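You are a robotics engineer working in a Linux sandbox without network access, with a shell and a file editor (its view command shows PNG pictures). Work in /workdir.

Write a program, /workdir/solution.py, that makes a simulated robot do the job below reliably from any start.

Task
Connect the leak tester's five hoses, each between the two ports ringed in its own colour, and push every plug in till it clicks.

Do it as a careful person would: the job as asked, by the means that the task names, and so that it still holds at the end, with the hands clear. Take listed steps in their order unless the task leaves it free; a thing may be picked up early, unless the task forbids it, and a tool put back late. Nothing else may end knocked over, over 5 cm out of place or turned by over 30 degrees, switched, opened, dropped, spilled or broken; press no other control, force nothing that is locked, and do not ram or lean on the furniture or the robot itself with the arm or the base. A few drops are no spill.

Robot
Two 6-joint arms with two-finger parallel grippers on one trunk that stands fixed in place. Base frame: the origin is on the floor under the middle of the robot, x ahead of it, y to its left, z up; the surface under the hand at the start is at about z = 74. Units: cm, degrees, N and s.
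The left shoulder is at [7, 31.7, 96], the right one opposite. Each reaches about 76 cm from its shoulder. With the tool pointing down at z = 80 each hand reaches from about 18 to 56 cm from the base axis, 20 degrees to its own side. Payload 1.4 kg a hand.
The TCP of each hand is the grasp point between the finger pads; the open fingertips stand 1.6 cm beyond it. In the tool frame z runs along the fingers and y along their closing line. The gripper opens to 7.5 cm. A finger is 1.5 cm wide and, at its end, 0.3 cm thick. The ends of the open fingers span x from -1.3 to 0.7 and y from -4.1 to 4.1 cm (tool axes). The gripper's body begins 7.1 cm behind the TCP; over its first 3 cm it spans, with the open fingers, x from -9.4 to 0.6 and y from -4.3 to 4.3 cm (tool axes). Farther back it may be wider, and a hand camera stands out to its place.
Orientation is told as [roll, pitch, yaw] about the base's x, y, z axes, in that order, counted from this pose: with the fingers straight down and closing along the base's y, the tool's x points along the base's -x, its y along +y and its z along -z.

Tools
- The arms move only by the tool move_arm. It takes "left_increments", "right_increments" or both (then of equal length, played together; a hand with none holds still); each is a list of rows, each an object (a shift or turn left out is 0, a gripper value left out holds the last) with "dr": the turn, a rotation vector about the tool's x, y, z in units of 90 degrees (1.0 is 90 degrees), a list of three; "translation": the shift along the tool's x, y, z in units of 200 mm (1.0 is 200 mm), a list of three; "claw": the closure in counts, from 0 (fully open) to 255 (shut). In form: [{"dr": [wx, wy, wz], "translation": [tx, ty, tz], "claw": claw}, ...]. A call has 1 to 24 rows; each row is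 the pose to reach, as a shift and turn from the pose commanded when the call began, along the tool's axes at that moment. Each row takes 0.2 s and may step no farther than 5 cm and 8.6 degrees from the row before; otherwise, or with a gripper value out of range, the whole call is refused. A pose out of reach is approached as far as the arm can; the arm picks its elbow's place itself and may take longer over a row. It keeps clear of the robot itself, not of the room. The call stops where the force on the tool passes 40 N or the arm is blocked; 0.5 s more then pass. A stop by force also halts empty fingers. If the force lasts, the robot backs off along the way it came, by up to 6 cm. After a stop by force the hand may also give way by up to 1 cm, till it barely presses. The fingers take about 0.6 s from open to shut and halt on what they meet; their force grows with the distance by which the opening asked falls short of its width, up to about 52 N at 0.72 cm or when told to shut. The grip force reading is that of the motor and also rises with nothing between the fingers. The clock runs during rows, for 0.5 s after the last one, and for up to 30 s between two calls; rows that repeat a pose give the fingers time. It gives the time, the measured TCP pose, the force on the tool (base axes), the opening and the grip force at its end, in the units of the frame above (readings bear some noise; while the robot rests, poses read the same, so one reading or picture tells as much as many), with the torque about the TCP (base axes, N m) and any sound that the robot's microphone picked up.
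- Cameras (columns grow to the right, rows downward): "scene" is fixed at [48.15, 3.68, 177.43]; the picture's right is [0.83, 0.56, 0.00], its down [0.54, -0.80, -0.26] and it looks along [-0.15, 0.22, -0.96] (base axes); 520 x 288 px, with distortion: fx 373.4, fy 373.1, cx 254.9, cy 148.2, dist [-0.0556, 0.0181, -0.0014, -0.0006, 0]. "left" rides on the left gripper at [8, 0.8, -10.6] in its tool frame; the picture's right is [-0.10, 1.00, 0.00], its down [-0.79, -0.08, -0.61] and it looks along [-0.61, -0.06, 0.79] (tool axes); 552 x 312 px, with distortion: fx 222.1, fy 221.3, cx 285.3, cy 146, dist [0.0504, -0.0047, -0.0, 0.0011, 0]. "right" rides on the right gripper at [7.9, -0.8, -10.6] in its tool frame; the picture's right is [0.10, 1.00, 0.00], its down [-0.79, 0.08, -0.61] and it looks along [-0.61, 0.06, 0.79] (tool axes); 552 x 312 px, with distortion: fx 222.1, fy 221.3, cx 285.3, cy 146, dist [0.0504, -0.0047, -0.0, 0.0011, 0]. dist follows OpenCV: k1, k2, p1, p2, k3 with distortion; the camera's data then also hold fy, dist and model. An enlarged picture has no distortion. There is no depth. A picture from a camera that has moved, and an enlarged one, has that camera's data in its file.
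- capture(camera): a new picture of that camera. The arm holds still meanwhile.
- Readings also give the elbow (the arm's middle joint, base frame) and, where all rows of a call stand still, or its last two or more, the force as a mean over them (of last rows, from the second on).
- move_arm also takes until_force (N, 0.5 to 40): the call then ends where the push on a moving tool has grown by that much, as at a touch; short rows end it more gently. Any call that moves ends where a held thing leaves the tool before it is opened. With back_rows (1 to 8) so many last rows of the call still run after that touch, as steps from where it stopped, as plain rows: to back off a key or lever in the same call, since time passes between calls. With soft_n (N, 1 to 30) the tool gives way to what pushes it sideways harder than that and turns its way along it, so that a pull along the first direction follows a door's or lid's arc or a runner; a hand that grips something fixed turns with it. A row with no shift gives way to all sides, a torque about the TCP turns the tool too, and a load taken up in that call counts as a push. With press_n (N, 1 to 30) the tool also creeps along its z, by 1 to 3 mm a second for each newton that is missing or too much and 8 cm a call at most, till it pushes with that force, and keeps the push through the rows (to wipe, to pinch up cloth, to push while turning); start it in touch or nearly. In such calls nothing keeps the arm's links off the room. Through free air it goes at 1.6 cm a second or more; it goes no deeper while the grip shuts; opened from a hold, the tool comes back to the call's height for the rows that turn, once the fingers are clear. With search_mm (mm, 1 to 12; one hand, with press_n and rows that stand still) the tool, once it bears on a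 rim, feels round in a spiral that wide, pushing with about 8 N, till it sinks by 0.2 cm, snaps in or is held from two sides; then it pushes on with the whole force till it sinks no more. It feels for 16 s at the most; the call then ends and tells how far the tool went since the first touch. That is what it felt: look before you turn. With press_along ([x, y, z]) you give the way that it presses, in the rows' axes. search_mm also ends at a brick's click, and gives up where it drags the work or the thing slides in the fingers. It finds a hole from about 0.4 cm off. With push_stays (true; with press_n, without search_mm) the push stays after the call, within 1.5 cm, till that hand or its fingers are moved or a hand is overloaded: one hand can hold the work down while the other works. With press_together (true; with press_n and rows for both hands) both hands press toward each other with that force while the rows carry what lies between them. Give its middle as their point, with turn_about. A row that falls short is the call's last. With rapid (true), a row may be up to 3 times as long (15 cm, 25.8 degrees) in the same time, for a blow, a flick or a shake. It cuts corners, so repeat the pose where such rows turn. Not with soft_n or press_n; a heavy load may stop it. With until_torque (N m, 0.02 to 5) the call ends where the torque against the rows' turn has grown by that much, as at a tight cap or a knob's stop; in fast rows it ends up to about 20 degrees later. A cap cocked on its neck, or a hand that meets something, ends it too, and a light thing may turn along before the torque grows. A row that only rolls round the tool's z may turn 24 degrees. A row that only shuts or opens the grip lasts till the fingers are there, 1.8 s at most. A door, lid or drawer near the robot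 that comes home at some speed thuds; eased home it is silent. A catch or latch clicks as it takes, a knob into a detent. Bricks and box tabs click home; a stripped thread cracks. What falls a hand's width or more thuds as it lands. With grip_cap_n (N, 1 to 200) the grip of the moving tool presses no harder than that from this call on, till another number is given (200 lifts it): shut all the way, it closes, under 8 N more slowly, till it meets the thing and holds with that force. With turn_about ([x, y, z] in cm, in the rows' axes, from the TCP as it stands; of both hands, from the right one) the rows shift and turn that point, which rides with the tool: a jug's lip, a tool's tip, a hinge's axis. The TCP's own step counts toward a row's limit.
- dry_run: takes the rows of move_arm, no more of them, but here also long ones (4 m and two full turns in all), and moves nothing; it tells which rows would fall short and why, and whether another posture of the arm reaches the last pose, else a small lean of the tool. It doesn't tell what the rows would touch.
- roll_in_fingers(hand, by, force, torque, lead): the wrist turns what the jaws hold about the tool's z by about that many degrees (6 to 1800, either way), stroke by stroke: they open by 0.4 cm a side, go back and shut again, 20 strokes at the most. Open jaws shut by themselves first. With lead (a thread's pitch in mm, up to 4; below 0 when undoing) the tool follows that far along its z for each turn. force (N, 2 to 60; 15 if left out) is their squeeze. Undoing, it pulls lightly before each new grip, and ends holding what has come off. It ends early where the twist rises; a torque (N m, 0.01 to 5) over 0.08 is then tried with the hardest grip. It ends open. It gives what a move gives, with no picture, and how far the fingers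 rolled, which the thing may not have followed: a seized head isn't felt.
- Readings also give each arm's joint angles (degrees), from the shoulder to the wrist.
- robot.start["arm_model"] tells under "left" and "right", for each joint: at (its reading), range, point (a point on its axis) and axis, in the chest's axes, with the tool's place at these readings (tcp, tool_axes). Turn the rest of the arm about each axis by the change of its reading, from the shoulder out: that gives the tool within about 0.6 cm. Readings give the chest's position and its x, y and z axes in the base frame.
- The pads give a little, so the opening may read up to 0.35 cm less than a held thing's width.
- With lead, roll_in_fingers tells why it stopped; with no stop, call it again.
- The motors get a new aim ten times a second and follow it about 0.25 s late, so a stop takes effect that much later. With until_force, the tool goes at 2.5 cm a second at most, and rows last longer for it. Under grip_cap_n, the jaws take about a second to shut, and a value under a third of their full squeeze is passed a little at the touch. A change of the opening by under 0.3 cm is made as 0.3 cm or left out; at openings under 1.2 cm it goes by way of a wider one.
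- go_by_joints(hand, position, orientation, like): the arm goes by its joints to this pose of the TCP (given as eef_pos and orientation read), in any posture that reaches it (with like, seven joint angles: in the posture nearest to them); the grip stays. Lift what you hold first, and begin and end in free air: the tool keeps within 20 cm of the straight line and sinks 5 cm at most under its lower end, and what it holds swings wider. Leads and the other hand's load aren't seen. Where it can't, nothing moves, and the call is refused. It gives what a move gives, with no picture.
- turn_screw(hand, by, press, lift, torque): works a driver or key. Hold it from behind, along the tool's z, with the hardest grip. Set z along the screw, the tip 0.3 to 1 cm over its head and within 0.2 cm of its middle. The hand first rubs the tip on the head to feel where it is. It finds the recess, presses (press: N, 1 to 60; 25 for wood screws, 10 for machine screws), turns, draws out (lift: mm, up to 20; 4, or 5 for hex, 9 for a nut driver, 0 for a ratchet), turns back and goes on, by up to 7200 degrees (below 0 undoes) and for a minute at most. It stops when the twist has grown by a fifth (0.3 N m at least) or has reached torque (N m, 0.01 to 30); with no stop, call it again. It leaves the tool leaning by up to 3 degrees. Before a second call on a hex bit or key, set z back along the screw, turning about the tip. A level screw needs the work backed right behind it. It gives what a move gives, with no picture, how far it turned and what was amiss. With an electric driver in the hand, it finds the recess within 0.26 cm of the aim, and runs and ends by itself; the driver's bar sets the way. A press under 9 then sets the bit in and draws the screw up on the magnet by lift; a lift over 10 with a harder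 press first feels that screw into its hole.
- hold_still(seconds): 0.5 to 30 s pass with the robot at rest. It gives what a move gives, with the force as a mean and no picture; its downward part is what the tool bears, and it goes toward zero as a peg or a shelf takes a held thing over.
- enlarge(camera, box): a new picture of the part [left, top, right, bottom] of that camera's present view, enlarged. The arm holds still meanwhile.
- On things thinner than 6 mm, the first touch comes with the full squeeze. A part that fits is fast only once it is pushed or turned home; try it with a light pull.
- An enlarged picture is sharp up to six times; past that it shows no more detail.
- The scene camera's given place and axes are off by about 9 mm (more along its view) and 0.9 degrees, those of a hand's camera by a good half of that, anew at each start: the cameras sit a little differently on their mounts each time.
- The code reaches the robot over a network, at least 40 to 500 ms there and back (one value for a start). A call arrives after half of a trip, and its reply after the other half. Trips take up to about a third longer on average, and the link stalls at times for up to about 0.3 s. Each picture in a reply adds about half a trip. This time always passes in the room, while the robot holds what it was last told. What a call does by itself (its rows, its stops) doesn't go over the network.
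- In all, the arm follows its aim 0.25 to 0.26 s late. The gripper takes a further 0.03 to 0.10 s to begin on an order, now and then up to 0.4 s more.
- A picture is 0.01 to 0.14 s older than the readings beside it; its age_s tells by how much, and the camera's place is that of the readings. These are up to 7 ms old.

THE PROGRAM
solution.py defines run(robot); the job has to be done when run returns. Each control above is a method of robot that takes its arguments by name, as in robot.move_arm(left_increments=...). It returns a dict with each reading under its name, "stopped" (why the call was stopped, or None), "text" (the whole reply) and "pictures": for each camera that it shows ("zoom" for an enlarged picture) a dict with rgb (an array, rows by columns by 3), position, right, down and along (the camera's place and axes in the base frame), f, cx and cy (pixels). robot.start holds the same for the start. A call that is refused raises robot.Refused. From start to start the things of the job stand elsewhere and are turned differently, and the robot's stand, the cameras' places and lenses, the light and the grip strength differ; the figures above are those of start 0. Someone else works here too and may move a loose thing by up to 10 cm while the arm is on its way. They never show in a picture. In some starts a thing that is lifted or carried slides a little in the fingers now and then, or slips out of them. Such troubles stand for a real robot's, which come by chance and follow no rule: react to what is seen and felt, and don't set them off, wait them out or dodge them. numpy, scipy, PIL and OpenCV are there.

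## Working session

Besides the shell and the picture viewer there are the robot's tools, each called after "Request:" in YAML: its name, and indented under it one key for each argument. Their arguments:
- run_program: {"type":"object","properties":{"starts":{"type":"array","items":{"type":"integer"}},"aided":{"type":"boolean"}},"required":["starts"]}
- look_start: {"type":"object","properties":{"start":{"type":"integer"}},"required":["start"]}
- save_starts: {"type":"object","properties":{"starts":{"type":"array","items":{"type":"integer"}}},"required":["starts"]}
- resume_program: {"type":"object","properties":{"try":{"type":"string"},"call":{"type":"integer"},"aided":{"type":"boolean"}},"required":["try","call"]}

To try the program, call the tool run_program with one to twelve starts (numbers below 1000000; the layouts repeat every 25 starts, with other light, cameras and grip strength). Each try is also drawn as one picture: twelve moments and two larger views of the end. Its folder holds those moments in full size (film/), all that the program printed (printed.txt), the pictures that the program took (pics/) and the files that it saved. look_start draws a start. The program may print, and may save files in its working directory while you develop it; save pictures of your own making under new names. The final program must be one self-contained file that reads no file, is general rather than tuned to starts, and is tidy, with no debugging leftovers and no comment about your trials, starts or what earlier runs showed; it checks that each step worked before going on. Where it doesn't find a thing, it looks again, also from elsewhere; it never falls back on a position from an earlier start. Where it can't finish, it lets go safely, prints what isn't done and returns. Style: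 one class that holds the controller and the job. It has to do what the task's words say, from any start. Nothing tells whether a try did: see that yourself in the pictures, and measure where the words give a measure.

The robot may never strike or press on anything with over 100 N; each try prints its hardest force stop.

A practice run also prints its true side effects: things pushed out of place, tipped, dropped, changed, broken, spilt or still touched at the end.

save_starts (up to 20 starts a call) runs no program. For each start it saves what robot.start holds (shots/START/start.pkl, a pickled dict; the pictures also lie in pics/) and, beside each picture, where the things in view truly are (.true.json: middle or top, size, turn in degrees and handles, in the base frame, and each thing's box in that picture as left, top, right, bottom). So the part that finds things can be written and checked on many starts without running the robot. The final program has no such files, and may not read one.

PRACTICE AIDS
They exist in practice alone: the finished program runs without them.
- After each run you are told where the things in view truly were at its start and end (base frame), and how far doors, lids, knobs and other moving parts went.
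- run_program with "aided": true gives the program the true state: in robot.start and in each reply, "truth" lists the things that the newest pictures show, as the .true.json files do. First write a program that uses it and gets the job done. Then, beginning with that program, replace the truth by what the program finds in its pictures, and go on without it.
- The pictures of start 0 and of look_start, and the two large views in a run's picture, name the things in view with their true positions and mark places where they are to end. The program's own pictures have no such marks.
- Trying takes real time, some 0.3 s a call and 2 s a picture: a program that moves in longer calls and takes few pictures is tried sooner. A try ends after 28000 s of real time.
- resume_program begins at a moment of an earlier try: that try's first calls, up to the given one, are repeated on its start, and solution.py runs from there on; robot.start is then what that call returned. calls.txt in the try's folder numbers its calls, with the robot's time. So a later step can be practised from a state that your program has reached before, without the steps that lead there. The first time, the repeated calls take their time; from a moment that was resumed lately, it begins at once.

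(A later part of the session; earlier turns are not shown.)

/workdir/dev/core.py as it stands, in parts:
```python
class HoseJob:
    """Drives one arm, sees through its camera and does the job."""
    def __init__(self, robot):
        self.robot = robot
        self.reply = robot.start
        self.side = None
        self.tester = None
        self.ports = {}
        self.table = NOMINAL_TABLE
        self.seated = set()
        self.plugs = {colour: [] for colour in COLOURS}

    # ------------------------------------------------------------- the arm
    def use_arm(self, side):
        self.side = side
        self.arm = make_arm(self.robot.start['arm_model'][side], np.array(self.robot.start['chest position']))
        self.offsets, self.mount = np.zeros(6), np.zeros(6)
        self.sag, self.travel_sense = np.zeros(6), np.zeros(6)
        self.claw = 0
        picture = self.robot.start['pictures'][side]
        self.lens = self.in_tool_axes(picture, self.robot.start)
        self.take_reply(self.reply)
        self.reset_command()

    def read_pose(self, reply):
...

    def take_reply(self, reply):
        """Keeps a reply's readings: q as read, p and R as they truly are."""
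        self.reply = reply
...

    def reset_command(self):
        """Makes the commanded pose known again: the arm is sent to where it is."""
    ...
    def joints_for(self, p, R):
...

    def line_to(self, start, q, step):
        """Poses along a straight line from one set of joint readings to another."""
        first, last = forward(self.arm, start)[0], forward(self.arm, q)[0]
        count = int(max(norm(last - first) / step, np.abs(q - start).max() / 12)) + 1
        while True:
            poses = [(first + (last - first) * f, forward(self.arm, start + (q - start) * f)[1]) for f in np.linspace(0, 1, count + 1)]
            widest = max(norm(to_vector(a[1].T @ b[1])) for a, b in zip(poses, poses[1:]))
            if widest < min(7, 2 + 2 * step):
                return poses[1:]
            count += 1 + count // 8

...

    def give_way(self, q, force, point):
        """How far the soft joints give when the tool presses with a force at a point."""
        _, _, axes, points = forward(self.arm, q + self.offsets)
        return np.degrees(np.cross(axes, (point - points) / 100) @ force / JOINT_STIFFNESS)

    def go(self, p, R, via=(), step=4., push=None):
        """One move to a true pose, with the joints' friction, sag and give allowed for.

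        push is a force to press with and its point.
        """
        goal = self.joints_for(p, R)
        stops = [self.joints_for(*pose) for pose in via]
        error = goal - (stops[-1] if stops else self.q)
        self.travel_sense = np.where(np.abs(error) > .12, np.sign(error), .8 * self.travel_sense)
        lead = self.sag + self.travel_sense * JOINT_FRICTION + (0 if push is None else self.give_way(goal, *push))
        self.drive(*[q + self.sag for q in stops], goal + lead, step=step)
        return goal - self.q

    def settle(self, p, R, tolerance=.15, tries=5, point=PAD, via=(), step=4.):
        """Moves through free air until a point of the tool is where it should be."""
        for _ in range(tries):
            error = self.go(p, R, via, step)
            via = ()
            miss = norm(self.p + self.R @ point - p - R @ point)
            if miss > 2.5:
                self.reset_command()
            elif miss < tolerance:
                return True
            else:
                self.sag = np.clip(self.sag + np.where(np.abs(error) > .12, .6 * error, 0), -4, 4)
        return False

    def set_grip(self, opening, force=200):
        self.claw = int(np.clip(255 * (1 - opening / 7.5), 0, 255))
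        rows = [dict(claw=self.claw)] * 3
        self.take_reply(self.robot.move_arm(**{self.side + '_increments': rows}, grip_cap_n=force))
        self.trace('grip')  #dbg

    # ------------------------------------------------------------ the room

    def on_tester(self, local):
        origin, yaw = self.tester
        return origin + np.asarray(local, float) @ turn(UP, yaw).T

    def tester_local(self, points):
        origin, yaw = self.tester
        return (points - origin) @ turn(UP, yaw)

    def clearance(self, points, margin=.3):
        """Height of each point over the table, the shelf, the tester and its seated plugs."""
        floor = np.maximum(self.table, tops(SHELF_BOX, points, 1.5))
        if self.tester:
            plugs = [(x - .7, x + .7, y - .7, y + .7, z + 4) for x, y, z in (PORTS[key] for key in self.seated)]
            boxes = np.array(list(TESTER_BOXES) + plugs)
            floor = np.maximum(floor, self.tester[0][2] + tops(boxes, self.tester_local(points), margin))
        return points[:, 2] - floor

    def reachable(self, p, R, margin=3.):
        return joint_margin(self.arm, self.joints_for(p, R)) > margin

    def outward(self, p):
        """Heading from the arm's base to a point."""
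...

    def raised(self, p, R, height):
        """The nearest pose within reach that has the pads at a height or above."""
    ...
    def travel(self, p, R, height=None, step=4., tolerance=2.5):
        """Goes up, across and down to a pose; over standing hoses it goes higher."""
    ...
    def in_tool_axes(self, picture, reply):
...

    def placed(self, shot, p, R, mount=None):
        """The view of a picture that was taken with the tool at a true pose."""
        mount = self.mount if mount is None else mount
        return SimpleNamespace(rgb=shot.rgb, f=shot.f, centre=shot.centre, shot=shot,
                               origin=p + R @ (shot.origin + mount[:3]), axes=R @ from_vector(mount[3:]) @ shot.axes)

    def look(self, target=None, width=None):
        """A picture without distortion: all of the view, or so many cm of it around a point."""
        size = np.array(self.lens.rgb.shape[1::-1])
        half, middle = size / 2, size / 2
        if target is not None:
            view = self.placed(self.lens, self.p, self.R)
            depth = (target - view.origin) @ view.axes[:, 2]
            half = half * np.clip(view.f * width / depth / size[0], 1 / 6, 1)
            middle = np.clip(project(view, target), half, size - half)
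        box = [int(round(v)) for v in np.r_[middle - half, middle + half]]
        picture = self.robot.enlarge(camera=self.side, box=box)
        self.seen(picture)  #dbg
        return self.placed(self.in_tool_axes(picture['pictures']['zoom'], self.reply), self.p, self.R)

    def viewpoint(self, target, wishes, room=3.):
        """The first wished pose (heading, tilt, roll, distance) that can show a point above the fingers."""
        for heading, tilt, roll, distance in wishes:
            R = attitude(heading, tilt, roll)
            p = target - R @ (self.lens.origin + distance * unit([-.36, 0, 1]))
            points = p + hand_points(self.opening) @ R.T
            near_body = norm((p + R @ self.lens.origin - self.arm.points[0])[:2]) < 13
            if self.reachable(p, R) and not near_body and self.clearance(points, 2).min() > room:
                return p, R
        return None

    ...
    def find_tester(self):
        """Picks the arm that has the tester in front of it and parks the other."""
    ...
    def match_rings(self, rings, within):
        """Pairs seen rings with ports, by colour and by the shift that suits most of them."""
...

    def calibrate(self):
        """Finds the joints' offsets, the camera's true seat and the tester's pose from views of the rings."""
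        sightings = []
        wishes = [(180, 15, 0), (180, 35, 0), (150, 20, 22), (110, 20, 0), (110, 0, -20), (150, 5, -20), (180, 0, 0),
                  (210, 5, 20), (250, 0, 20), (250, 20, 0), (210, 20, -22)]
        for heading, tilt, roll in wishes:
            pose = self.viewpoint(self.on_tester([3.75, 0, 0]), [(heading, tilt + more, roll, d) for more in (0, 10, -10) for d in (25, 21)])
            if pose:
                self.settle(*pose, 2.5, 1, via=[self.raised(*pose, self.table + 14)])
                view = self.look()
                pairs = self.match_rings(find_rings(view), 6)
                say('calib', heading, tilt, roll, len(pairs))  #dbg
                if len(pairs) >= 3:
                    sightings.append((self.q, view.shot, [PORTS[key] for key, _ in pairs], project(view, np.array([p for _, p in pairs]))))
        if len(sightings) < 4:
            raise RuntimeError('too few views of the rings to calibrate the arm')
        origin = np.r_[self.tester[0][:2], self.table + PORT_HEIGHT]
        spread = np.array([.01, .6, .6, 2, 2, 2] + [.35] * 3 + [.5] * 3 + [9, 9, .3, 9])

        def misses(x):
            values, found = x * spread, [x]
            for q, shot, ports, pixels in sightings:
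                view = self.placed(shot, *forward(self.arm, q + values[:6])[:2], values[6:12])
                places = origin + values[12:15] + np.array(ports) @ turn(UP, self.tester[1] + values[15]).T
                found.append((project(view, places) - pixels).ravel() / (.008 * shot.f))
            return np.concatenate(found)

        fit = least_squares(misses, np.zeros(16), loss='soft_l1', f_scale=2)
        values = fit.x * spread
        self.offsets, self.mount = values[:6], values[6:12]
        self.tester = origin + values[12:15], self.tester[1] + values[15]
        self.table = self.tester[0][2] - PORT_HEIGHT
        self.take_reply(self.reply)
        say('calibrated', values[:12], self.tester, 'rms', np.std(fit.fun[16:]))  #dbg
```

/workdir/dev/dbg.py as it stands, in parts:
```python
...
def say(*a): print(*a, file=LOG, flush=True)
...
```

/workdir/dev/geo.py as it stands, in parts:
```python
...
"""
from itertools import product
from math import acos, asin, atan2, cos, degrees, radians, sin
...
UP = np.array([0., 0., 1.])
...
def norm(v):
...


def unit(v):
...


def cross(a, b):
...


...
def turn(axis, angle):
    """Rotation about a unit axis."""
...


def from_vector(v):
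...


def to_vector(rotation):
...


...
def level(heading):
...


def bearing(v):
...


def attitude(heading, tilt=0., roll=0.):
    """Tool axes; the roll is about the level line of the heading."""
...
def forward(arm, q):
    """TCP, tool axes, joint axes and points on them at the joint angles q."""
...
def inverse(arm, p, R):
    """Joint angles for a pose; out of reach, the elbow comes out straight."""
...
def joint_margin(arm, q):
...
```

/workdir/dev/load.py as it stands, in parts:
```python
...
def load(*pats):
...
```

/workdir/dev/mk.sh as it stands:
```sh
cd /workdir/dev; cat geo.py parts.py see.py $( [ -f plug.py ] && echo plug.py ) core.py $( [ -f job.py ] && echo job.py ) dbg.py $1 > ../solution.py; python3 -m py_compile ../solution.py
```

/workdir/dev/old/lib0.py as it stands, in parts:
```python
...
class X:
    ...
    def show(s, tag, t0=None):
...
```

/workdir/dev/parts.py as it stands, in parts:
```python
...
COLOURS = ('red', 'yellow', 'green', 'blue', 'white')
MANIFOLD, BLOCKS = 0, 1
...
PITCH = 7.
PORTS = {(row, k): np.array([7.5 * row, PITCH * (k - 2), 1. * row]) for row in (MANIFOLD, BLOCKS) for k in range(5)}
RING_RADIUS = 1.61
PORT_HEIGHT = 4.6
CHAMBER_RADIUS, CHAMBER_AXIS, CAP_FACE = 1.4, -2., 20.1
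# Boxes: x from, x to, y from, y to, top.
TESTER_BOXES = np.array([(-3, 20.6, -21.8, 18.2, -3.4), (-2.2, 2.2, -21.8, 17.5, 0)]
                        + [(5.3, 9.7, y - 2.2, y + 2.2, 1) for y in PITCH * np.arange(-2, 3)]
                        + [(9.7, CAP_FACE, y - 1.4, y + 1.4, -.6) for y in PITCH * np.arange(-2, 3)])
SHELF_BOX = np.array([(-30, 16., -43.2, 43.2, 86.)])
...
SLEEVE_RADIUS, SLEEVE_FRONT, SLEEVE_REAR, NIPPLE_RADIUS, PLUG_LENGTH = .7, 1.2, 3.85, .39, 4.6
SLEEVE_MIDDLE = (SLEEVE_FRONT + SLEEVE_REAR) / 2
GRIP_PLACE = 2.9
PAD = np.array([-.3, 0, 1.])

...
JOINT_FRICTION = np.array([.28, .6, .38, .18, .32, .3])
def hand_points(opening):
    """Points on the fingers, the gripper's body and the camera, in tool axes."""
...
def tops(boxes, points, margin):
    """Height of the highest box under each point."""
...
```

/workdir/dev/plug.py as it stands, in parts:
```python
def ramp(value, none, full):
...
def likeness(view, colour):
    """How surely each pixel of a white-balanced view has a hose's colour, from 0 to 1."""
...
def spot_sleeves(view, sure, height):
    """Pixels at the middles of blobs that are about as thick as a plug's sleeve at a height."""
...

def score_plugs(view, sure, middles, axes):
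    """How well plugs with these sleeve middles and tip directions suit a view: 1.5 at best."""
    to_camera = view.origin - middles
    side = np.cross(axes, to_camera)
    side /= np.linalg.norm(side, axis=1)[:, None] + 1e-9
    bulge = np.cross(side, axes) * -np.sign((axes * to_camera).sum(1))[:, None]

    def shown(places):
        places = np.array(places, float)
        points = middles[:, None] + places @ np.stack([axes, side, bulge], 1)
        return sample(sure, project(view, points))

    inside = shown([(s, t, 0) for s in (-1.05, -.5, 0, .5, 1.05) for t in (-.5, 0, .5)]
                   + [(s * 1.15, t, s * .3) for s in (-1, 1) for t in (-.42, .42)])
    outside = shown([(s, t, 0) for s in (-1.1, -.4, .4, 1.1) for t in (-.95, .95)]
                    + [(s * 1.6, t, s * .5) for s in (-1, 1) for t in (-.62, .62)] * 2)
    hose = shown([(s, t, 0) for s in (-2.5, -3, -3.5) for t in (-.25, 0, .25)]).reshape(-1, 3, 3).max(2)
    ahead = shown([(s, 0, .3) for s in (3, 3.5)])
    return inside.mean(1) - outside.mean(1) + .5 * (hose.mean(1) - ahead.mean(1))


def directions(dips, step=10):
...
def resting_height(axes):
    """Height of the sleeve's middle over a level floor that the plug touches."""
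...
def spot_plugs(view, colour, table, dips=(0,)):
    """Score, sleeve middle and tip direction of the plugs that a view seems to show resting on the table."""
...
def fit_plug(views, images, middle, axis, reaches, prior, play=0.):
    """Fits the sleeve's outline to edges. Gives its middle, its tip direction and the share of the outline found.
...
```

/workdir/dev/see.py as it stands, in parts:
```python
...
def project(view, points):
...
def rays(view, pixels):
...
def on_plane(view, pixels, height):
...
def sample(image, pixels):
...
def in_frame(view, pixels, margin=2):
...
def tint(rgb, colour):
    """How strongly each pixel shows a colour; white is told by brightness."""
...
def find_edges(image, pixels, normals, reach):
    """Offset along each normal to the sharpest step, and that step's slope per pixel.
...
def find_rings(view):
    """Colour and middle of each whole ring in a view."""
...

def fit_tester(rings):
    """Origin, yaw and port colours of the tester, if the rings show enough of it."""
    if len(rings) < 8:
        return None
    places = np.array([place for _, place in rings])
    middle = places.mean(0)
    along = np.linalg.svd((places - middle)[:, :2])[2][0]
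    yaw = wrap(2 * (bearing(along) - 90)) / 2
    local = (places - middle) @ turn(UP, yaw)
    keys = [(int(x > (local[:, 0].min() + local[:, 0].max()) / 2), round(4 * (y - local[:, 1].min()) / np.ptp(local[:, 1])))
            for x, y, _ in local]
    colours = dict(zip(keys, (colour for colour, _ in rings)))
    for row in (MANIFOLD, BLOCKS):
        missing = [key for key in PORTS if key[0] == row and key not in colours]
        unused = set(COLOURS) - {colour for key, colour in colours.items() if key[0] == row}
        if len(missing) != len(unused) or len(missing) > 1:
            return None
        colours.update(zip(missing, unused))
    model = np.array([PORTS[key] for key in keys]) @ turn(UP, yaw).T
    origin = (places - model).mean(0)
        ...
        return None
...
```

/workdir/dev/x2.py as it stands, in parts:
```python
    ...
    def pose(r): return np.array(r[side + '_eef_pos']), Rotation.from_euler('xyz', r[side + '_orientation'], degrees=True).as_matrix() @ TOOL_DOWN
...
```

```bash
cd /workdir/dev; python3 - <<'E'
import re
s=open('core.py').read()
a=s.index('    def line_to('); b=s.index('    def give_way(')
s=s[:a]+'''    def path(self, start, goal):
        """Joint readings at short steps to a goal: on a straight line where the joints allow it."""
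        first, last = forward(self.arm, start)[0], forward(self.arm, goal)[0]
        shares = np.linspace(0, 1, int(max(norm(last - first) / 2, np.abs(goal - start).max() / 5)) + 2)[1:]
        by_joints = [start + (goal - start) * share for share in shares]
        straight = [inverse(self.arm, first + (last - first) * share, forward(self.arm, q)[1]) for share, q in zip(shares, by_joints)]
        least = min(joint_margin(self.arm, start), joint_margin(self.arm, goal), 3) - .5
        return straight if all(joint_margin(self.arm, q) > least for q in straight) else by_joints

    def drive(self, *goals, step=4.):
        """Commands joint readings one after the other and eases to a halt; a stop is an error."""
        path = [inverse(self.arm, *self.command)]
        for goal in goals:
            path += self.path(path[-1], np.clip(goal, *(self.arm.limits + [.5, -.5]).T))
        poses = [forward(self.arm, q)[:2] for q in path]
        spans = [max(norm(b[0] - a[0]) / step, norm(to_vector(a[1].T @ b[1])) / min(7.5, 2 + 2 * step), np.abs(q - before).max() / 8, 1e-6)
                 for a, b, before, q in zip(poses, poses[1:], path, path[1:])]
        along = np.r_[0, np.cumsum(spans)]
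        to_go = np.cumsum(np.r_[0, .2, .45, .7, np.ones(int(along[-1]))])
        stations = along[-1] - to_go[to_go < along[-1]][::-1]
        poses = [forward(self.arm, q)[:2] for q in np.transpose([np.interp(stations, along, joint) for joint in np.transpose(path)])]
        while poses:
            batch, poses = poses[:24], poses[24:]
            p, R = self.command
            rows = [dict(dr=list(to_vector(R.T @ b) / 90), translation=list(R.T @ (a - p) / 20), claw=self.claw) for a, b in batch]
            self.command = batch[-1]
            self.move(rows)

    def move(self, rows, **options):
        self.take_reply(self.robot.move_arm(**{self.side + '_increments': rows}, **options))
        self.clicked |= any(line.startswith('heard') and 'snap' in line for line in self.reply['text'].splitlines())
        self.trace('move')  #dbg
        reason = self.reply['stopped']
        if reason:
            self.reset_command()
            raise RuntimeError(f'the arm stopped: {reason}')

    def pause(self, seconds=.5):
        self.take_reply(self.robot.hold_still(seconds=seconds))

'''+s[b:]
a=s.index('    def go(');b=s.index('    # ------------------------------------------------------------ the room')
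s=s[:a]+'''    def go(self, p, R, via=(), step=4., push=None):
        """One move to a true pose, with the joints' friction, sag and give allowed for.

        push is a force to press with and its point.
        """
        goal = self.joints_for(p, R)
        stops = [self.joints_for(*pose) for pose in via]
        error = goal - (stops[-1] if stops else self.q)
        self.travel_sense = np.where(np.abs(error) > .12, np.sign(error), .8 * self.travel_sense)
        lead = self.sag + (0 if push is None else self.give_way(goal, *push))
        self.drive(*[q + lead for q in stops], goal + lead + self.travel_sense * JOINT_FRICTION, step=step)
        return goal - self.q

    def settle(self, p, R, tolerance=.15, tries=5, point=PAD, via=(), step=4.):
        """Moves through free air until a point of the tool is where it should be."""
        def miss():
            return norm(self.p + self.R @ point - p - R @ point)

        for _ in range(tries):
            error = self.go(p, R, via, step)
            via = ()
            if miss() > 1.5:
                self.pause()
            if miss() < tolerance:
                return True
            if miss() > 2.5:
                self.reset_command()
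            else:
                self.sag = np.clip(self.sag + np.where(np.abs(error) > .12, .6 * error, 0), -4, 4)
        return False

    def set_grip(self, opening, force=200):
        self.claw = int(np.clip(255 * (1 - opening / 7.5), 0, 255))
        self.move([dict(claw=self.claw)] * 3, grip_cap_n=force)

'''+s[b:]
a=s.index('    def placed(');b=s.index('    def viewpoint(')
s=s[:a]+'''    def placed(self, shot, p, R, mount=None):
        """The view of a picture that was taken with the tool at a true pose."""
        mount = self.mount if mount is None else mount
        return SimpleNamespace(rgb=shot.rgb, f=shot.f, centre=shot.centre, shot=shot,
                               origin=p + R @ (shot.origin + mount[:3]), axes=R @ from_vector(mount[3:]) @ shot.axes)

    def look(self, target=None, width=None):
        """A picture without distortion, taken at rest: all of the view, or so many cm of it around a point."""
        size = np.array(self.lens.rgb.shape[1::-1])
        half, middle = size / 2, size / 2
        if target is not None:
            view = self.placed(self.lens, self.p, self.R)
            depth = (target - view.origin) @ view.axes[:, 2]
            half = half * np.clip(view.f * width / depth / size[0], 1 / 6, 1)
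            middle = np.clip(project(view, target), half, size - half)
        box = [int(round(v)) for v in np.r_[middle - half, middle + half]]
        for _ in range(4):
            picture = self.robot.enlarge(camera=self.side, box=box)
            self.seen(picture)  #dbg
            shot = self.in_tool_axes(picture['pictures']['zoom'], self.reply)
            say('  . drift', shot.origin - self.lens.origin, to_vector(shot.axes @ self.lens.axes.T)) if norm(shot.origin - self.lens.origin) > .06 else 0  #dbg
            if norm(shot.origin - self.lens.origin) < .12:
                break
            self.pause()
        shot.rgb *= self.gains
        return self.placed(shot, self.p, self.R)

'''+s[b:]
s=s.replace('''        self.seated = set()
        self.plugs = {colour: [] for colour in COLOURS}
''','''        self.gains = np.ones(3, np.float32)
        self.seated = set()
        self.clicked = False
''')
s=s.replace('''        sightings = []
        wishes''','''        sightings, whites = [], []
        wishes''')
s=s.replace('''                pairs = self.match_rings(find_rings(view), 6)
''','''                rings = find_rings(view)
                pairs = self.match_rings(rings, 6)
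                whites += [ring_colour(view, place) for colour, place in rings if colour == 'white']
''')
s=s.replace("[.35] * 3 + [.5] * 3","[.45, .25, .8] + [.5] * 3")
s=s.replace('''        self.take_reply(self.reply)
        say('calibrated\'''','''        if whites:
            white = np.median([rgb / rgb.mean() for rgb in whites], 0)
            self.gains = np.float32(white.min() / white)
        self.take_reply(self.reply)
        say('whites', np.array(whites).round().tolist()[::3], self.gains)  #dbg
        say('calibrated\'''')
open('core.py','w').write(s)
s=open('see.py').read()
a=s.index('def fit_tester(')
s=s[:a]+'''def circle(middle, radius, count=40):
    return middle + radius * np.array([level(h) for h in np.linspace(0, 360, count, endpoint=False)])


def ring_colour(view, middle):
    return np.median(sample(view.rgb, project(view, circle(middle, .75 * RING_RADIUS))), 0)


def fit_tester(rings):
    """Origin, yaw and port colours of the tester, if the rings show enough of it."""
    if len(rings) < 6:
        return None
    places = np.array([place for _, place in rings])
    steps = [b - a for a, b in product(places, places) if abs(b[0] - a[0]) < 3.5 and 5 < b[1] - a[1] < 9]
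    if len(steps) < 4:
        return None
    yaw = bearing(np.sum(steps, 0)) - 90
    local = places @ turn(UP, yaw)
    if np.ptp(local[:, 0]) < 5 or np.ptp(local[:, 1]) < 3.5 * PITCH:
        return None
    keys = [(int(x > (local[:, 0].min() + local[:, 0].max()) / 2), round(4 * (y - local[:, 1].min()) / np.ptp(local[:, 1])))
            for x, y, _ in local]
    model = np.array([PORTS[key] for key in keys]) @ turn(UP, yaw).T
    origin = (places - model).mean(0)
    ports = {(key[0], colour): key for key, (colour, _) in zip(keys, rings)}
    if len(set(ports.values())) < len(rings) or np.abs(places - model - origin)[:, :2].max() > 2.5:
        return None
    return origin, yaw, ports
'''
open('see.py','w').write(s)
E
grep -n "match_rings" -A8 core.py | head -12
```

```text
268:    def match_rings(self, rings, within):
269-        """Pairs seen rings with ports, by colour and by the shift that suits most of them."""
270-        pairs = [(self.ports[row, colour], place) for colour, place in rings for row in (MANIFOLD, BLOCKS)
271-                 if abs(place[2] - self.tester[0][2]) < 4]
272-        shifts = [(place - self.on_tester(PORTS[key]))[:2] for key, place in pairs]
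273-        groups = [[pair for pair, other in zip(pairs, shifts) if norm(other - shift) < 2.5] for shift in shifts if norm(shift) < within]
274-        return max(groups, key=len, default=[])
275-
276-    def calibrate(self):
--
287:                pairs = self.match_rings(rings, 6)
288-                whites += [ring_colour(view, place) for colour, place in rings if colour == 'white']
```

```bash
cd /workdir/dev; cat >> see.py <<'E'


def fit_ring(view, colour, middle):
    """Middle of a ring near an expected place, from what shows of its rim; None if too little does."""
    scale = view.f / ((middle - view.origin) @ view.axes[:, 2])
    coarse = tint(view.rgb, colour)
    for image, reach, least in ((coarse, .7, .01), (coarse, .3, .01), (view.rgb, .1, 3)):
        pixels = project(view, circle(middle, RING_RADIUS))
        normals = (np.roll(pixels, 1, 0) - np.roll(pixels, -1, 0))[:, ::-1] * [1, -1]
        normals *= np.sign(((pixels - pixels.mean(0)) * normals).sum()) / np.linalg.norm(normals, axis=1)[:, None]
        offsets, slopes = find_edges(image, pixels, normals, reach * scale)
        rim = on_plane(view, pixels + normals * offsets[:, None], middle[2])[(slopes > least) & in_frame(view, pixels), :2]
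        if len(rim) < 16:
            return None
        fit = least_squares(lambda x: np.linalg.norm(rim - x, axis=1) - RING_RADIUS, middle[:2], loss='cauchy', f_scale=reach / 4)
        middle = np.r_[fit.x, middle[2]]
    return middle if np.sum(np.abs(fit.fun) < .06) >= 20 else None
E
cat >> plug.py <<'E'


def meet(lines):
    """Point nearest to two lines, each a point and a direction, and the gap between them."""
    (a, u), (b, v) = lines
    s, t = np.linalg.lstsq(np.c_[u, -v], b - a, rcond=None)[0]
    return (a + s * u + b + t * v) / 2, norm(a + s * u - b - t * v)


def refine_plug(views, colour, middle, axis, table):
    """Fits a plug that rests on the table or above it."""
    resting = middle[2] < table + resting_height(axis) + .5

    def prior(place, way):
        height = place[2] - table - resting_height(way)
        return [min(height, 0) / .05, resting * height / .15, resting * (abs(axis[2]) < .2) * way[2] / .1]

    return fit_plug(views, [likeness(view, colour) for view in views], middle, axis, (.4, .15), prior, .1)[:2]


def match_plug(views, colour, guess, table):
    """Sleeve middle and tip direction of a plug that two of the views show near a guess, or None."""
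    sures = [likeness(view, colour) for view in views]
    lines = [[(view.origin, rays(view, pixel)) for pixel in spot_sleeves(view, sure, guess[2])] for view, sure in zip(views, sures)]
    axes = np.repeat(directions((0, 15, 30, 45, 60, 75, -15)), 3, 0)
    slides = np.resize([-.3, 0, .3], len(axes))[:, None] * axes
    best = None
    for i, j in combinations(range(len(views)), 2):
        for pair in product(lines[i], lines[j]):
            middle, gap = meet(pair)
            if gap > 1 or not table - .5 < middle[2] < table + 16 or norm(middle - guess) > 14:
                continue
            scores = (score_plugs(views[i], sures[i], middle + slides, axes) + score_plugs(views[j], sures[j], middle + slides, axes)) / 2
            k = np.argmax(scores)
            merit = scores[k] - .02 * norm(middle - guess)
            if scores[k] > .7 and (best is None or merit > best[0]):
                best = merit, [views[i], views[j]], middle + slides[k], axes[k]
    return best and refine_plug(best[1], colour, *best[2:], table)


def lean(axis):
    """Angle of a direction in tool axes from the fingers' own, towards the camera."""
    return degrees(atan2(axis[0], axis[2]))


def fit_held(view, colour):
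    """Tip and tip direction of the plug between the fingers, from a view in tool axes; None if it doesn't show."""
    angles, slides, shifts = np.array(list(product(np.radians(np.arange(-24, 85, 3)), np.arange(-.5, 1.3, .12), np.arange(-.6, .7, .2)))).T
    axes, across = (np.c_[np.sin(angles + a), 0 * angles, np.cos(angles + a)] for a in (0, np.pi / 2))
    middles = PAD + slides[:, None] * axes + shifts[:, None] * across
    sure = likeness(view, colour)
    frames = outline_axes(view, middles, axes)
    half = SLEEVE_MIDDLE - SLEEVE_FRONT
    ends = [(s, radians(a)) for s, angles in ((1, range(-75, 76, 15)), (-1, (-75, -60, -45, 45, 60, 75))) for a in angles]
    inner, outer = (np.array([(s * (half + more), (SLEEVE_RADIUS + more) * sin(a), s * (SLEEVE_RADIUS + more) * cos(a)) for s, a in ends]
                             + [(s, t * (SLEEVE_RADIUS + more), 0) for s in (-1, -.3, .4, 1) for t in (-1, 1)]) for more in (-.14, .08))
    inner, outer = (project(view, middles[:, None] + places @ frames) for places in (inner, outer))
    contrast = ramp(np.linalg.norm(sample(view.rgb, inner) - sample(view.rgb, outer), axis=2), 5, 50)
    scores = (contrast * (.3 + .7 * sample(sure, inner))).mean(1)
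    best = np.argmax(scores)

    def prior(place, way):
        return [place[1] / .15, way[1] / .02, norm(cross(place - PAD, way)) / .4]

    middle, axis, share = fit_plug([view], [view.rgb], middles[best], axes[best], (.16, .07), prior)
    say('held', colour, 'score', scores[best].round(2), 'share', round(share, 2), 'tip', middle + SLEEVE_MIDDLE * axis, 'lean', round(lean(axis), 1), 'coarse', round(lean(axes[best])), slides[best].round(2), shifts[best].round(2))  #dbg
    return (middle + SLEEVE_MIDDLE * axis, axis) if scores[best] > .4 and share > .45 else None
E
python3 - <<'E'
s=open('plug.py').read()
old=s[s.index("def score_plugs("):s.index("    def shown(places):")]
new='''def outline_axes(view, middles, axes):
    """For each plug: its tip direction, the way to its outline's side and the way that its front end bulges."""
    to_camera = view.origin - middles
    side = np.cross(axes, to_camera)
    side /= np.linalg.norm(side, axis=1)[:, None] + 1e-9
    return np.stack([axes, side, np.cross(side, axes) * -np.sign((axes * to_camera).sum(1))[:, None]], 1)


def score_plugs(view, sure, middles, axes):
    """How well plugs with these sleeve middles and tip directions suit a view: 1.5 at best."""
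    frames = outline_axes(view, middles, axes)

'''
s=s.replace(old,new).replace('''        places = np.array(places, float)
        points = middles[:, None] + places @ np.stack([axes, side, bulge], 1)
        return sample(sure, project(view, points))
''','''        return sample(sure, project(view, middles[:, None] + np.array(places, float) @ frames))
''')
open('plug.py','w').write(s)
s=open('geo.py').read().replace('from itertools import product','from itertools import combinations, product');open('geo.py','w').write(s)
s=open('core.py').read()
s=s.replace('''                 if abs(place[2] - self.tester[0][2]) < 4]''','''                 if (row, colour) in self.ports and abs(place[2] - self.tester[0][2]) < 4]''')
s=s.replace('''        self.clicked = False
''','''        self.clicked = False
        self.held = None
''')
old=s[s.index("    def clearance("):s.index("    def reachable(")]
new='''    def port(self, key):
        return self.on_tester(PORTS[key])

    def open_ports(self, colour):
        return [self.ports[row, colour] for row in (BLOCKS, MANIFOLD) if self.ports[row, colour] not in self.seated]

    def clearance(self, points, margin=.3, hoses=False):
        """Height of each point over the table, the shelf, the tester, its seated plugs and, if asked, their arches."""
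        floor = np.maximum(self.table, tops(SHELF_BOX, points, 1.5))
        if self.tester:
            boxes = [(x - .7, x + .7, y - .7, y + .7, z + 4) for x, y, z in (PORTS[key] for key in self.seated)]
            if hoses and self.seated:
                lanes = [PORTS[key][1] for key in self.seated]
                boxes.append((-1, 8.5, min(lanes), max(lanes), ARCH_TOP))
            floor = np.maximum(floor, self.tester[0][2] + tops(np.array(list(TESTER_BOXES) + boxes), self.tester_local(points), margin))
        return points[:, 2] - floor

'''
s=s.replace(old,new).replace("self.clearance(points, 2).min() > room","self.clearance(points, 2, True).min() > room")
open('core.py','w').write(s)
s=open('parts.py').read().replace("CHAMBER_RADIUS, CHAMBER_AXIS, CAP_FACE = 1.4, -2., 20.1","CHAMBER_RADIUS, CHAMBER_AXIS, CAP_FACE, ARCH_TOP = 1.4, -2., 20.1, 13.");open('parts.py','w').write(s)
E
cat > job.py <<'E'

    def check_tester(self):
        """Follows the tester if it has moved, and notes the colours of its ports."""
        for heading, roll in ((180, 0), (150, 15), (210, -15), (110, 0), (250, 0)):
            pose = self.viewpoint(self.on_tester([3.75, 0, 0]), [(heading, t, roll, d) for d in (27, 31, 35) for t in (20, 10, 0, -10)], 2)
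            if not pose:
                continue
            self.travel(*pose)
            view = self.look(self.on_tester([3.75, 0, 0]), 50)
            self.keep('tester', view)  #dbg
            rings = find_rings(view)
            pairs = self.match_rings(rings, 13)
            if len(pairs) < min(2, len(PORTS) - len(self.seated)):
                continue
            self.follow([(key, on_plane(view, project(view, place), self.port(key)[2])) for key, place in pairs], .4)
            for (colour, place), key in product(rings, PORTS):
                if norm((place - self.port(key))[:2]) < 2 and key not in self.ports.values():
                    self.ports.setdefault((key[0], colour), key)
            if len(self.ports) == len(PORTS):
                return
        raise RuntimeError('the ports are not in sight')

    def follow(self, seen, least):
        """Moves the tester's known pose to suit ports seen elsewhere, if they are off by more than the least."""
        if max((norm(place - self.port(key)) for key, place in seen), default=0) < least:
            return
        origin, yaw = self.tester

        def misses(x):
            gaps = [(origin + turn(UP, yaw + x[2]) @ PORTS[key] - place)[:2] + x[:2] for key, place in seen]
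            return np.r_[np.ravel(gaps) / .1, x[2] / 3]

        x = least_squares(misses, np.zeros(3)).x
        say('follow', x, len(seen))  #dbg
        self.tester = origin + np.r_[x[:2], 0], yaw + x[2]

    # -------------------------------------------------------- finding a plug

    def survey(self, colours):
        """Looks over the table until it shows a plug that can be taken; gives the handiest one seen."""
        found = []
        for x, y in ((32, 0), (32, 26), (32, -26), (12, 30), (12, -30), (45, 12), (45, -12)):
            target = self.on_tester([x, y, -4])
            pose = self.viewpoint(target, [(self.outward(target) + 180, t, 0, d) for t in (-5, -15, -25, -35) for d in (38, 44, 50)])
            if not pose:
                continue
            self.travel(*pose)
            view = self.look(target, 54)
            self.keep('survey', view)  #dbg
            for colour in colours:
                tethered = len(self.open_ports(colour)) == 1
                for score, middle, axis in spot_plugs(view, colour, self.table, (0, 20, 40) if tethered else (0,)):
                    if self.in_work_area(middle) and in_frame(view, project(view, middle + np.outer((-4, 3), axis))).all():
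                        grasp = self.plan_grasp(middle, axis)
                        cost = norm((middle - self.arm.points[0])[:2]) / 10 + (grasp.cost if grasp else 20) + 8 * max(1.15 - score, 0)
                        found.append((cost, colour, middle))
                        say('spotted', colour, round(score, 2), self.tester_local(middle), axis, round(cost, 1))  #dbg
            if found and (min(plug[0] for plug in found) < 15 or y == -26):
                return min(found, key=lambda plug: plug[0])[1:]
        raise RuntimeError(f'no loose plug in sight: {", ".join(colours)}')

    def in_work_area(self, place):
        x, y, _ = self.tester_local(place)
        on_tester = tops(TESTER_BOXES, np.array([[x, y]]), -2)[0] > -PORT_HEIGHT
        return -5 < x < 52 and abs(y) < 43 and not on_tester

    def measure_plug(self, colour, guess):
        """Sleeve middle and tip direction of a plug near a guess, from views from its two sides."""
        views, heading = [], self.outward(guess) + 180
        wishes = sorted(product((10, 0, -10, -20, -30), (22, 26, 31, 37)), key=lambda wish: wish[1] - wish[0] / 4)
        for roll in (24, -24, 0):
            pose = self.viewpoint(guess, [(heading, t, roll * share, d) for share in (1, .6) for t, d in wishes], 5)
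            if not pose:
                continue
            if views:
                self.settle(*pose, 2.5, 2)
            else:
                self.travel(*pose)
            views.append(self.look(guess, 28))
            self.keep('close', views[-1], colour=colour, guess=guess)  #dbg
            plug = match_plug(views, colour, guess, self.table)
            if plug:
                say('measured', colour, self.tester_local(plug[0]), plug[1])  #dbg
                return plug
        return None

    # --------------------------------------------------------- taking a plug

    def plan_grasp(self, middle, axis, rough=False):
        """The best way to take a plug by its sleeve; a rough grasp serves only to move it."""
        place = middle - axis * (GRIP_PLACE - SLEEVE_MIDDLE)
        rolls = range(-45, 46, 5) if rough else (0, -5, 5, -10, 10)
        options = []
        for sense, tilt, roll in product((1, -1), range(-35, 26, 5), rolls):
            skew = 0 if sense > 0 else -12 * np.sign(self.lens.origin[1])
            R = turn(axis, roll) @ attitude(bearing(sense * axis) + skew, tilt)
            angle = lean(axis @ R)
            if rough:
                options.append((abs(roll) / 5 + abs(tilt) / 10, R))
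            elif -62 < angle < 76:
                options.append((abs(roll) / 4 + (max(angle - 65, 0) / 4 if sense > 0 else 1 + abs(tilt + 8) / 6), R))
        for cost, R in sorted(options, key=lambda option: option[0]):
            p = place - R @ PAD
            if not self.reachable(p, R) or not self.reachable(p + UP * 3, R, 0):
                continue
            lift = max(self.table - (p + hand_points(2 * SLEEVE_RADIUS) @ R.T)[:, 2].min(), 0)
            points = p + UP * lift + hand_points(GRASP_OPENING) @ R.T
            height = self.clearance(points)
            if lift < (.6 if rough else .24) and (height > np.minimum(points[:, 2] - self.table, .2) - .01).all():
                return SimpleNamespace(cost=cost, p=p + UP * lift, R=R, grounded=lift > 0)
        return None

    def pick(self, colour, middle, axis, grasp):
        """Takes a plug, after one more look at it from just above."""
        self.set_grip(GRASP_OPENING)
        self.travel(*self.raised(grasp.p, grasp.R, middle[2] + 4), tolerance=.6)
        view = self.look(middle, 14)
        self.keep('hover', view, colour=colour, middle=middle, axis=axis)  #dbg
        shifts = np.array([(x, y, 0) for x in np.arange(-1.2, 1.3, .15) for y in np.arange(-1.2, 1.3, .15)])
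        scores = score_plugs(view, likeness(view, colour), middle + shifts, np.tile(axis, (len(shifts), 1)))
        say('hover', scores.max(), shifts[np.argmax(scores)])  #dbg
        if scores.max() < .45:
            raise RuntimeError(f'the {colour} plug has moved')
        shift = np.zeros(3)
        if axis[2] > -.3:
            shift = (refine_plug([view], colour, middle + shifts[np.argmax(scores)], axis, self.table)[0] - middle) * [1, 1, 0]
        say('shift', shift)  #dbg
        p, R = grasp.p + shift, grasp.R
        self.settle(p + UP * 1.2, R, .15, step=1.5)
        if grasp.grounded:
            self.go(p, R, step=.6, push=(-2 * UP, p + R @ PAD))
        else:
            self.settle(p, R, .2, 3, step=.6)
        say('grasp at', self.p - p)  #dbg
        self.set_grip(0, 10)
        self.side_view(middle)  #dbg
        if not SLEEVE_GRIP[0] < self.opening < SLEEVE_GRIP[1]:
            self.release()
            raise RuntimeError(f'the {colour} plug was missed')
        tip = (middle + shift + axis * SLEEVE_MIDDLE - self.p) @ self.R
        self.held = tip * [1, 0, 1], unit(axis @ self.R * [1, 0, 1])
        say('picked', self.held[0], lean(self.held[1]))  #dbg

    def check_hold(self):
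        if self.opening < SLEEVE_GRIP[0]:
            raise RuntimeError('the plug has left the fingers')

    def release(self, rise=6.):
        self.set_grip(GRASP_OPENING)
        self.held = None
        self.go(*self.raised(self.p, self.R, (self.p + self.R @ PAD)[2] + rise), step=2.5)

    # ------------------------------------------------------ standing a plug up

    def hang_out(self, lane):
        """Lifts a loose hose until it hangs, and turns it to trail away from the tester."""
        self.set_grip(0)
        R = attitude(self.tester[1] + 180, -20)
        above = self.raised(self.on_tester([CAP_FACE + 5, lane, 0]), R, self.table + 26)
        via = [self.raised(self.p, self.R, self.table + 8), self.raised(self.p, self.R, self.table + 24)]
        self.go(*above, via=via, step=3)
        self.pause(1)
        self.side_view(self.p - UP * 12, 90)  #dbg
        self.check_hold()

    def pivot(self, face, heading, sense):
        """Turns the plug in a light grip by pressing its tip against an upright face.

        The face is on the camera's side (sense 1) or on the other (sense -1).
        """
        tip, axis = self.held
        angle, length, way = lean(axis), (tip - PAD) @ axis, level(heading) * sense
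        first = np.clip(sense * 45 - angle, -22, 22) if abs(angle) > 25 else -10

        def pose(slant, tilt, shift=0):
            R = attitude(heading, tilt)
            contact = face - way * NIPPLE_RADIUS * cos(radians(slant))
            return contact + shift - length * attitude(heading, slant)[:, 2] - R @ PAD, R

        slant = angle + first
        self.settle(*pose(slant, first, 5 * UP - way), .6, 2, via=[self.raised(*pose(slant, first, -way), self.table + 11)], step=3)
        self.settle(*pose(slant, first, -.6 * way), .25, 3, step=1.2)
        self.side_view(face + 2 * UP)  #dbg
        self.set_grip(0, 2)
        for share in (.3, .65, 1, 1):
            self.go(*pose(slant * (1 - share), first + (-WANTED_LEAN - first) * share), step=.5, push=(way * (2 + 2 * share * (sense > 0)), face))
            self.side_view(face + 2 * UP)  #dbg
        self.set_grip(0)
        axis = attitude(0, WANTED_LEAN)[:, 2] @ attitude(0)
        self.held = PAD + length * axis, axis
        self.go(*pose(0, -WANTED_LEAN, 8 * UP - way), via=[pose(0, -WANTED_LEAN, UP - way)], step=2)
        self.check_hold()

    def stand_up(self, colour, key):
        """Turns the held plug until it points nearly along the fingers."""
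        yaw, lane = self.tester[1], PORTS[key][1]
        if lean(self.held[1]) > 0:
            self.pivot(self.on_tester([CAP_FACE, lane, -2.3]), yaw + 180, 1)
        else:
            side = np.sign(PORTS[self.ports[BLOCKS, colour]][1] - lane) or 1
            self.pivot(self.on_tester([15, lane + side * CHAMBER_RADIUS, CHAMBER_AXIS - .3]), yaw + side * 90, -1)

    # -------------------------------------------------------- seating a plug

    def port_heading(self, colour, key):
        """A heading that keeps the camera off standing hoses and leaves the hose its way."""
        if key[0] == MANIFOLD:
            return self.tester[1] + 125 * (np.sign(self.ports[BLOCKS, colour][1] - key[1]) or 1)
        return self.tester[1] + 180 - 22 * ((MANIFOLD, key[1]) in self.seated) * (1 if key[1] >= 2 else -1)

    def upright(self, heading, place):
        """The pose that has the held plug upright with its tip at a place."""
        R = attitude(heading, -lean(self.held[1]))
        return place - R @ self.held[0], R

    def hover(self, colour, key, heading):
        """Holds the plug over its port and measures both; gives the port's place."""
        port = self.port(key)
        height = 11 if key[0] == MANIFOLD and self.tester_local(self.p)[0] > 6 else 4
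        if norm((self.p - port)[:2]) > 3:
            via = [self.raised(self.p, self.R, port[2] + height + 3), self.upright(heading, port + UP * height)]
        else:
            via = []
        self.settle(*self.upright(heading, port + UP * 3.5), .5, 3, via=via, step=3)
        self.check_hold()
        view = self.look(self.p + self.R @ self.held[0], 17)
        self.keep('port', view, colour=colour, key=key, held=self.held, tool=self.placed(view.shot, np.zeros(3), np.eye(3)).__dict__ | dict(rgb=0, shot=0))  #dbg
        self.side_view(port + 6 * UP, 70)  #dbg
        self.held = fit_held(self.placed(view.shot, np.zeros(3), np.eye(3)), colour) or self.held
        seen = fit_ring(view, colour, port)
        say('ring', None if seen is None else seen - port)  #dbg
        return port if seen is None else seen

    def press_home(self, heading, port):
        """Sets the tip into the port and pushes ever harder; tells whether the plug clicked."""
        tip = self.held[0]
        self.settle(*self.upright(heading, port + UP * .45), .1, 6, point=tip, step=1)
        say('aimed', self.p + self.R @ tip - port)  #dbg
        self.clicked = False
        depth = 0.
        for force in (3, 6, 10, 15, 20, 25, 30, 35):
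            self.go(*self.upright(heading, port - UP * depth), step=.8, push=(-force * UP, port))
            depth = max(port[2] - (self.p + self.R @ tip)[2], 0)
            say('push', force, self.p + self.R @ tip - port, self.clicked)  #dbg
            if self.clicked or (force >= 15 and depth < .012 * force):
                break
        self.go(*self.upright(heading, port - UP * (SLEEVE_FRONT if self.clicked else min(depth, .5))), step=1.5)
        return self.clicked

    def seat(self, colour, key):
        heading = self.port_heading(colour, key)
        for shift in ((0, 0), (0, 0), (.2, 0), (-.2, 0), (0, .2), (0, -.2)):
            port = self.hover(colour, key, heading)
            if not -8 < lean(self.held[1]) < 24:
                self.stand_up(colour, key)
            elif self.press_home(heading, port + turn(UP, heading) @ np.r_[shift, 0]):
                self.seated.add(key)
                self.release(16)
                self.side_view(port + 6 * UP, 90)  #dbg
                return
        raise RuntimeError(f'the {colour} plug did not click')

    # ---------------------------------------------------------------- the job

    def connect_next(self):
        """Finds a loose plug and seats it; a hose that is begun comes first."""
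        colours = [colour for colour in COLOURS if self.open_ports(colour)]
        begun = [colour for colour in colours if len(self.open_ports(colour)) == 1][:1]
        plug = None
        if begun:
            colour = begun[0]
            plug = self.measure_plug(colour, self.on_tester([29, PORTS[self.ports[BLOCKS, colour]][1], -2.5]))
        if not plug:
            self.check_tester()
            colour, guess = self.survey(begun or colours)
            plug = self.measure_plug(colour, guess)
        if not plug:
            raise RuntimeError(f'the {colour} plug was lost from sight')
        grasp = self.plan_grasp(*plug)
        if not grasp:
            return self.fetch(colour, *plug)
        key = self.open_ports(colour)[0]
        self.pick(colour, *plug, grasp)
        if begun:
            self.set_grip(0)
            self.go(*self.raised(self.p, self.R, self.table + 9), step=2)
        else:
            self.hang_out(PORTS[key][1])
        self.stand_up(colour, key)
        self.seat(colour, key)
E
python3 - <<'E'
s=open('/workdir/dev/parts.py').read().replace("GRIP_PLACE = 2.9\n","GRIP_PLACE, GRASP_OPENING, SLEEVE_GRIP, WANTED_LEAN = 2.9, 2.6, (1.05, 1.52), 7.\n");open('/workdir/dev/parts.py','w').write(s)
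E
cat > dbg.py <<'E'


import pickle, traceback, os
np.set_printoptions(precision=2, suppress=True, linewidth=200)
LOG = open('log.txt', 'w')
SIDE = False
def say(*a): print(*a, file=LOG, flush=True)
class Counted:
    def __init__(s, robot, n=0): s.robot, s.n, s.start, s.Refused = robot, n, robot.start, robot.Refused
    def __getattr__(s, name):
        f = getattr(s.robot, name)
        def call(**k):
            s.n += 1
            return f(**k)
        return call
def _trace(self, tag):
    r = self.reply; heard = [l for l in r['text'].split('\n') if not l.startswith(('left', 'right', 'chest', 'clock', 'truth', 'stopped', 'stops so'))]
    pad = self.p + self.R @ PAD
    say('  .', self.robot.n, 't', r['clock'], 'pad', self.tester_local(pad) if self.tester else pad, 'lag', (self.read_pose(r)[0] - self.command[0]).round(1), 'F', r[self.side + '_ft_force'], 'op', self.opening, 'q', self.q.round(0), r['stopped'] or '', *heard)
def _seen(self, r):
    self.truth = r.get('truth', [])
    say('  . pic', self.robot.n)
def _keep(self, tag, view, **more):
    d = dict(tag=tag, rgb=np.uint8(np.clip(view.rgb, 0, 255)), f=view.f, centre=view.centre, origin=view.origin, axes=view.axes, p=self.p, R=self.R, opening=self.opening,
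             tester=self.tester, table=self.table, seated=set(self.seated), truth=getattr(self, 'truth', []), n=self.robot.n, **more)
    pickle.dump(d, open('data.pkl', 'ab'))
def _side(self, P, w=45):
    if not SIDE: return
    c = self.scene; u, v = (lambda l: np.array([c['cx'], c['cy']]) + c['f'] * l[:2] / l[2])(np.array([c['right'], c['down'], c['along']]) @ (P - c['position']))
    u, v = np.clip(u, w, 520 - w), np.clip(v, w * .56, 288 - w * .56)
    self.robot.enlarge(camera='scene', box=[int(u - w), int(v - w * .56), int(u + w), int(v + w * .56)]); say('  . side', self.robot.n)
def _mark(self):
    say('== mark', self.robot.n, sorted(self.seated))
    pickle.dump({k: v for k, v in self.__dict__.items() if k != 'robot'}, open('state_%d.pkl' % self.robot.n, 'wb'))
HoseJob.trace, HoseJob.seen, HoseJob.keep, HoseJob.side_view, HoseJob.mark = _trace, _seen, _keep, _side, _mark
def begin(robot, resume=None):
    j = HoseJob(Counted(robot))
    if resume:
        j.__dict__.update(pickle.load(open('/workdir/runs/%s/state_%d.pkl' % resume, 'rb'))); j.robot.n = resume[1]
    else:
        j.scene = {k: np.array(v) for k, v in robot.start['pictures']['scene'].items() if k in ('cx', 'cy', 'f', 'right', 'down', 'along', 'position')}
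    return j
E
cat > x4.py <<'E'
SIDE = True
def run(robot):
    j = begin(robot)
    try:
        j.find_tester(); j.calibrate()
        for k in range(2):
            j.mark(); j.connect_next()
        j.mark()
    except Exception: say(traceback.format_exc())
E
sh mk.sh x4.py && echo ok
```

```text
ok
```

Request:
run_program:
  starts: [2]
  aided: true

```text
start 2: the program ran to its end; ended at 52 s after 43 calls; force stops 0; side effects: none; picture: runs/026_start2/film.png
truly, at the start (base frame, cm): blue hose middle [51.1, 45.2, 74.4]; blue plug middle [51.8, 61.5, 74.7], turned 178.0 degrees; blue plug middle [50.6, 28.9, 74.7], turned -1.0 degrees; red hose middle [67.5, 36.1, 74.7]; red plug middle [69.6, 52.3, 74.7], turned -13.0 degrees; red plug middle [66.6, 19.8, 74.7], turned -179.0 degrees; white hose middle [67.7, 47.8, 74.4]; white plug middle [61.8, 63.1, 74.7], turned 19.0 degrees; white plug middle [73.5, 32.6, 74.7], turned -159.0 degrees; green hose middle [57.2, 23.4, 74.4]; green plug middle [54.6, 39.5, 74.7], turned 4.0 degrees; green plug middle [61.8, 7.8, 74.7], turned -159.0 degrees; yellow hose middle [61.9, 14.9, 74.4]; yellow plug middle [56.8, 30.4, 74.7], turned -162.0 degrees; yellow plug middle [67.6, -0.4, 74.7], turned 20.0 degrees; leak tester middle [35.2, 33.7, 76.8], turned -90.0 degrees
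truly, at the end (base frame, cm): blue hose middle [51.1, 45.2, 74.4]; blue plug middle [51.8, 61.5, 74.7], turned 178.0 degrees; blue plug middle [50.6, 28.9, 74.7], turned -1.0 degrees; red hose middle [67.5, 36.1, 74.7]; red plug middle [69.6, 52.3, 74.7], turned -13.0 degrees; red plug middle [66.6, 19.8, 74.7], turned -179.0 degrees; white hose middle [67.7, 47.8, 74.4]; white plug middle [61.8, 63.1, 74.7], turned 19.0 degrees; white plug middle [73.5, 32.6, 74.7], turned -159.0 degrees; green hose middle [57.2, 23.4, 74.4]; green plug middle [54.6, 39.5, 74.7], turned 4.0 degrees; green plug middle [61.8, 7.8, 74.7], turned -159.0 degrees; yellow hose middle [61.9, 14.9, 74.4]; yellow plug middle [56.8, 30.4, 74.7], turned -162.0 degrees; leak tester middle [35.2, 33.7, 76.8], turned -90.0 degrees; hand nut middle [40.8, -29.2, 90.9], turned -90.0 degrees
```

```bash
cd /workdir; tail -42 runs/026_start2/log.txt | cut -c1-200
```

```text
  . pic 23
  . drift [ 0.07 -0.04  0.03] [-0.02  0.02  0.05]
calib 210 5 20 5
  . 24 t 34.4 pad [ 0.65  0.55 11.44] lag [ 0.2 -0.1  0.1] F [0.7, 0.7, 0.1] op 7.5 q [-36. -12. 133.  49.  73.  35.] 
  . pic 25
  . drift [ 0.07 -0.11  0.02] [-0.06  0.01 -0.07]
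  . pic 27
  . drift [ 0.09 -0.1   0.01] [-0.07  0.05  0.02]
  . pic 29
  . drift [ 0.09 -0.11  0.02] [-0.07  0.05  0.02]
  . pic 31
  . drift [ 0.1  -0.11  0.02] [-0.07  0.06  0.01]
calib 250 0 20 4
  . 33 t 42.6 pad [ 5.55  3.39 11.28] lag [-0.   0.   0.1] F [-1.0, -1.6, -0.7] op 7.5 q [-32.  25.  95.  75.  77.  37.] 
  . pic 34
  . drift [ 0.08 -0.14 -0.02] [-0.08  0.    0.08]
  . pic 36
  . drift [ 0.1  -0.11  0.01] [-0.07 -0.01  0.09]
  . pic 38
  . drift [ 0.09 -0.12 -0.01] [-0.04  0.09 -0.  ]
  . pic 40
  . drift [ 0.09 -0.12 -0.01] [-0.04  0.08  0.01]
calib 250 20 0 6
  . 42 t 51.2 pad [ 8.08 -3.35 10.61] lag [ 0.1 -0.   0.1] F [-2.7, 0.6, -0.6] op 7.5 q [ -1.  33.  85.  82. 103.  34.] 
  . pic 43
  . drift [-0.   -0.09 -0.06] [-0.06 -0.02  0.04]
calib 210 20 -22 6
whites [[248.0, 250.0, 253.0], [254.0, 254.0, 254.0], [254.0, 254.0, 254.0], [254.0, 254.0, 254.0], [249.0, 250.0, 251.0], [255.0, 255.0, 255.0]] [1. 1. 1.]
calibrated [ 0.    0.23  0.73  1.81 -2.2   1.82  0.28 -0.15 -0.18  0.23 -0.08  0.03] (array([25.04, 34.88, 78.71]), np.float64(-1.1102590342030152)) rms 0.31729317217965597
== mark 43 []
Traceback (most recent call last):
  File "solution.py", line 1207, in run
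    j.mark(); j.connect_next()
              ~~~~~~~~~~~~~~^^
  File "solution.py", line 1135, in connect_next
    colours = [colour for colour in COLOURS if self.open_ports(colour)]
                                               ~~~~~~~~~~~~~~~^^^^^^^^
  File "solution.py", line 696, in open_ports
    return [self.ports[row, colour] for row in (BLOCKS, MANIFOLD) if self.ports[row, colour] not in self.seated]
                                                                     ~~~~~~~~~~^^^^^^^^^^^^^
KeyError: (1, 'blue')
```

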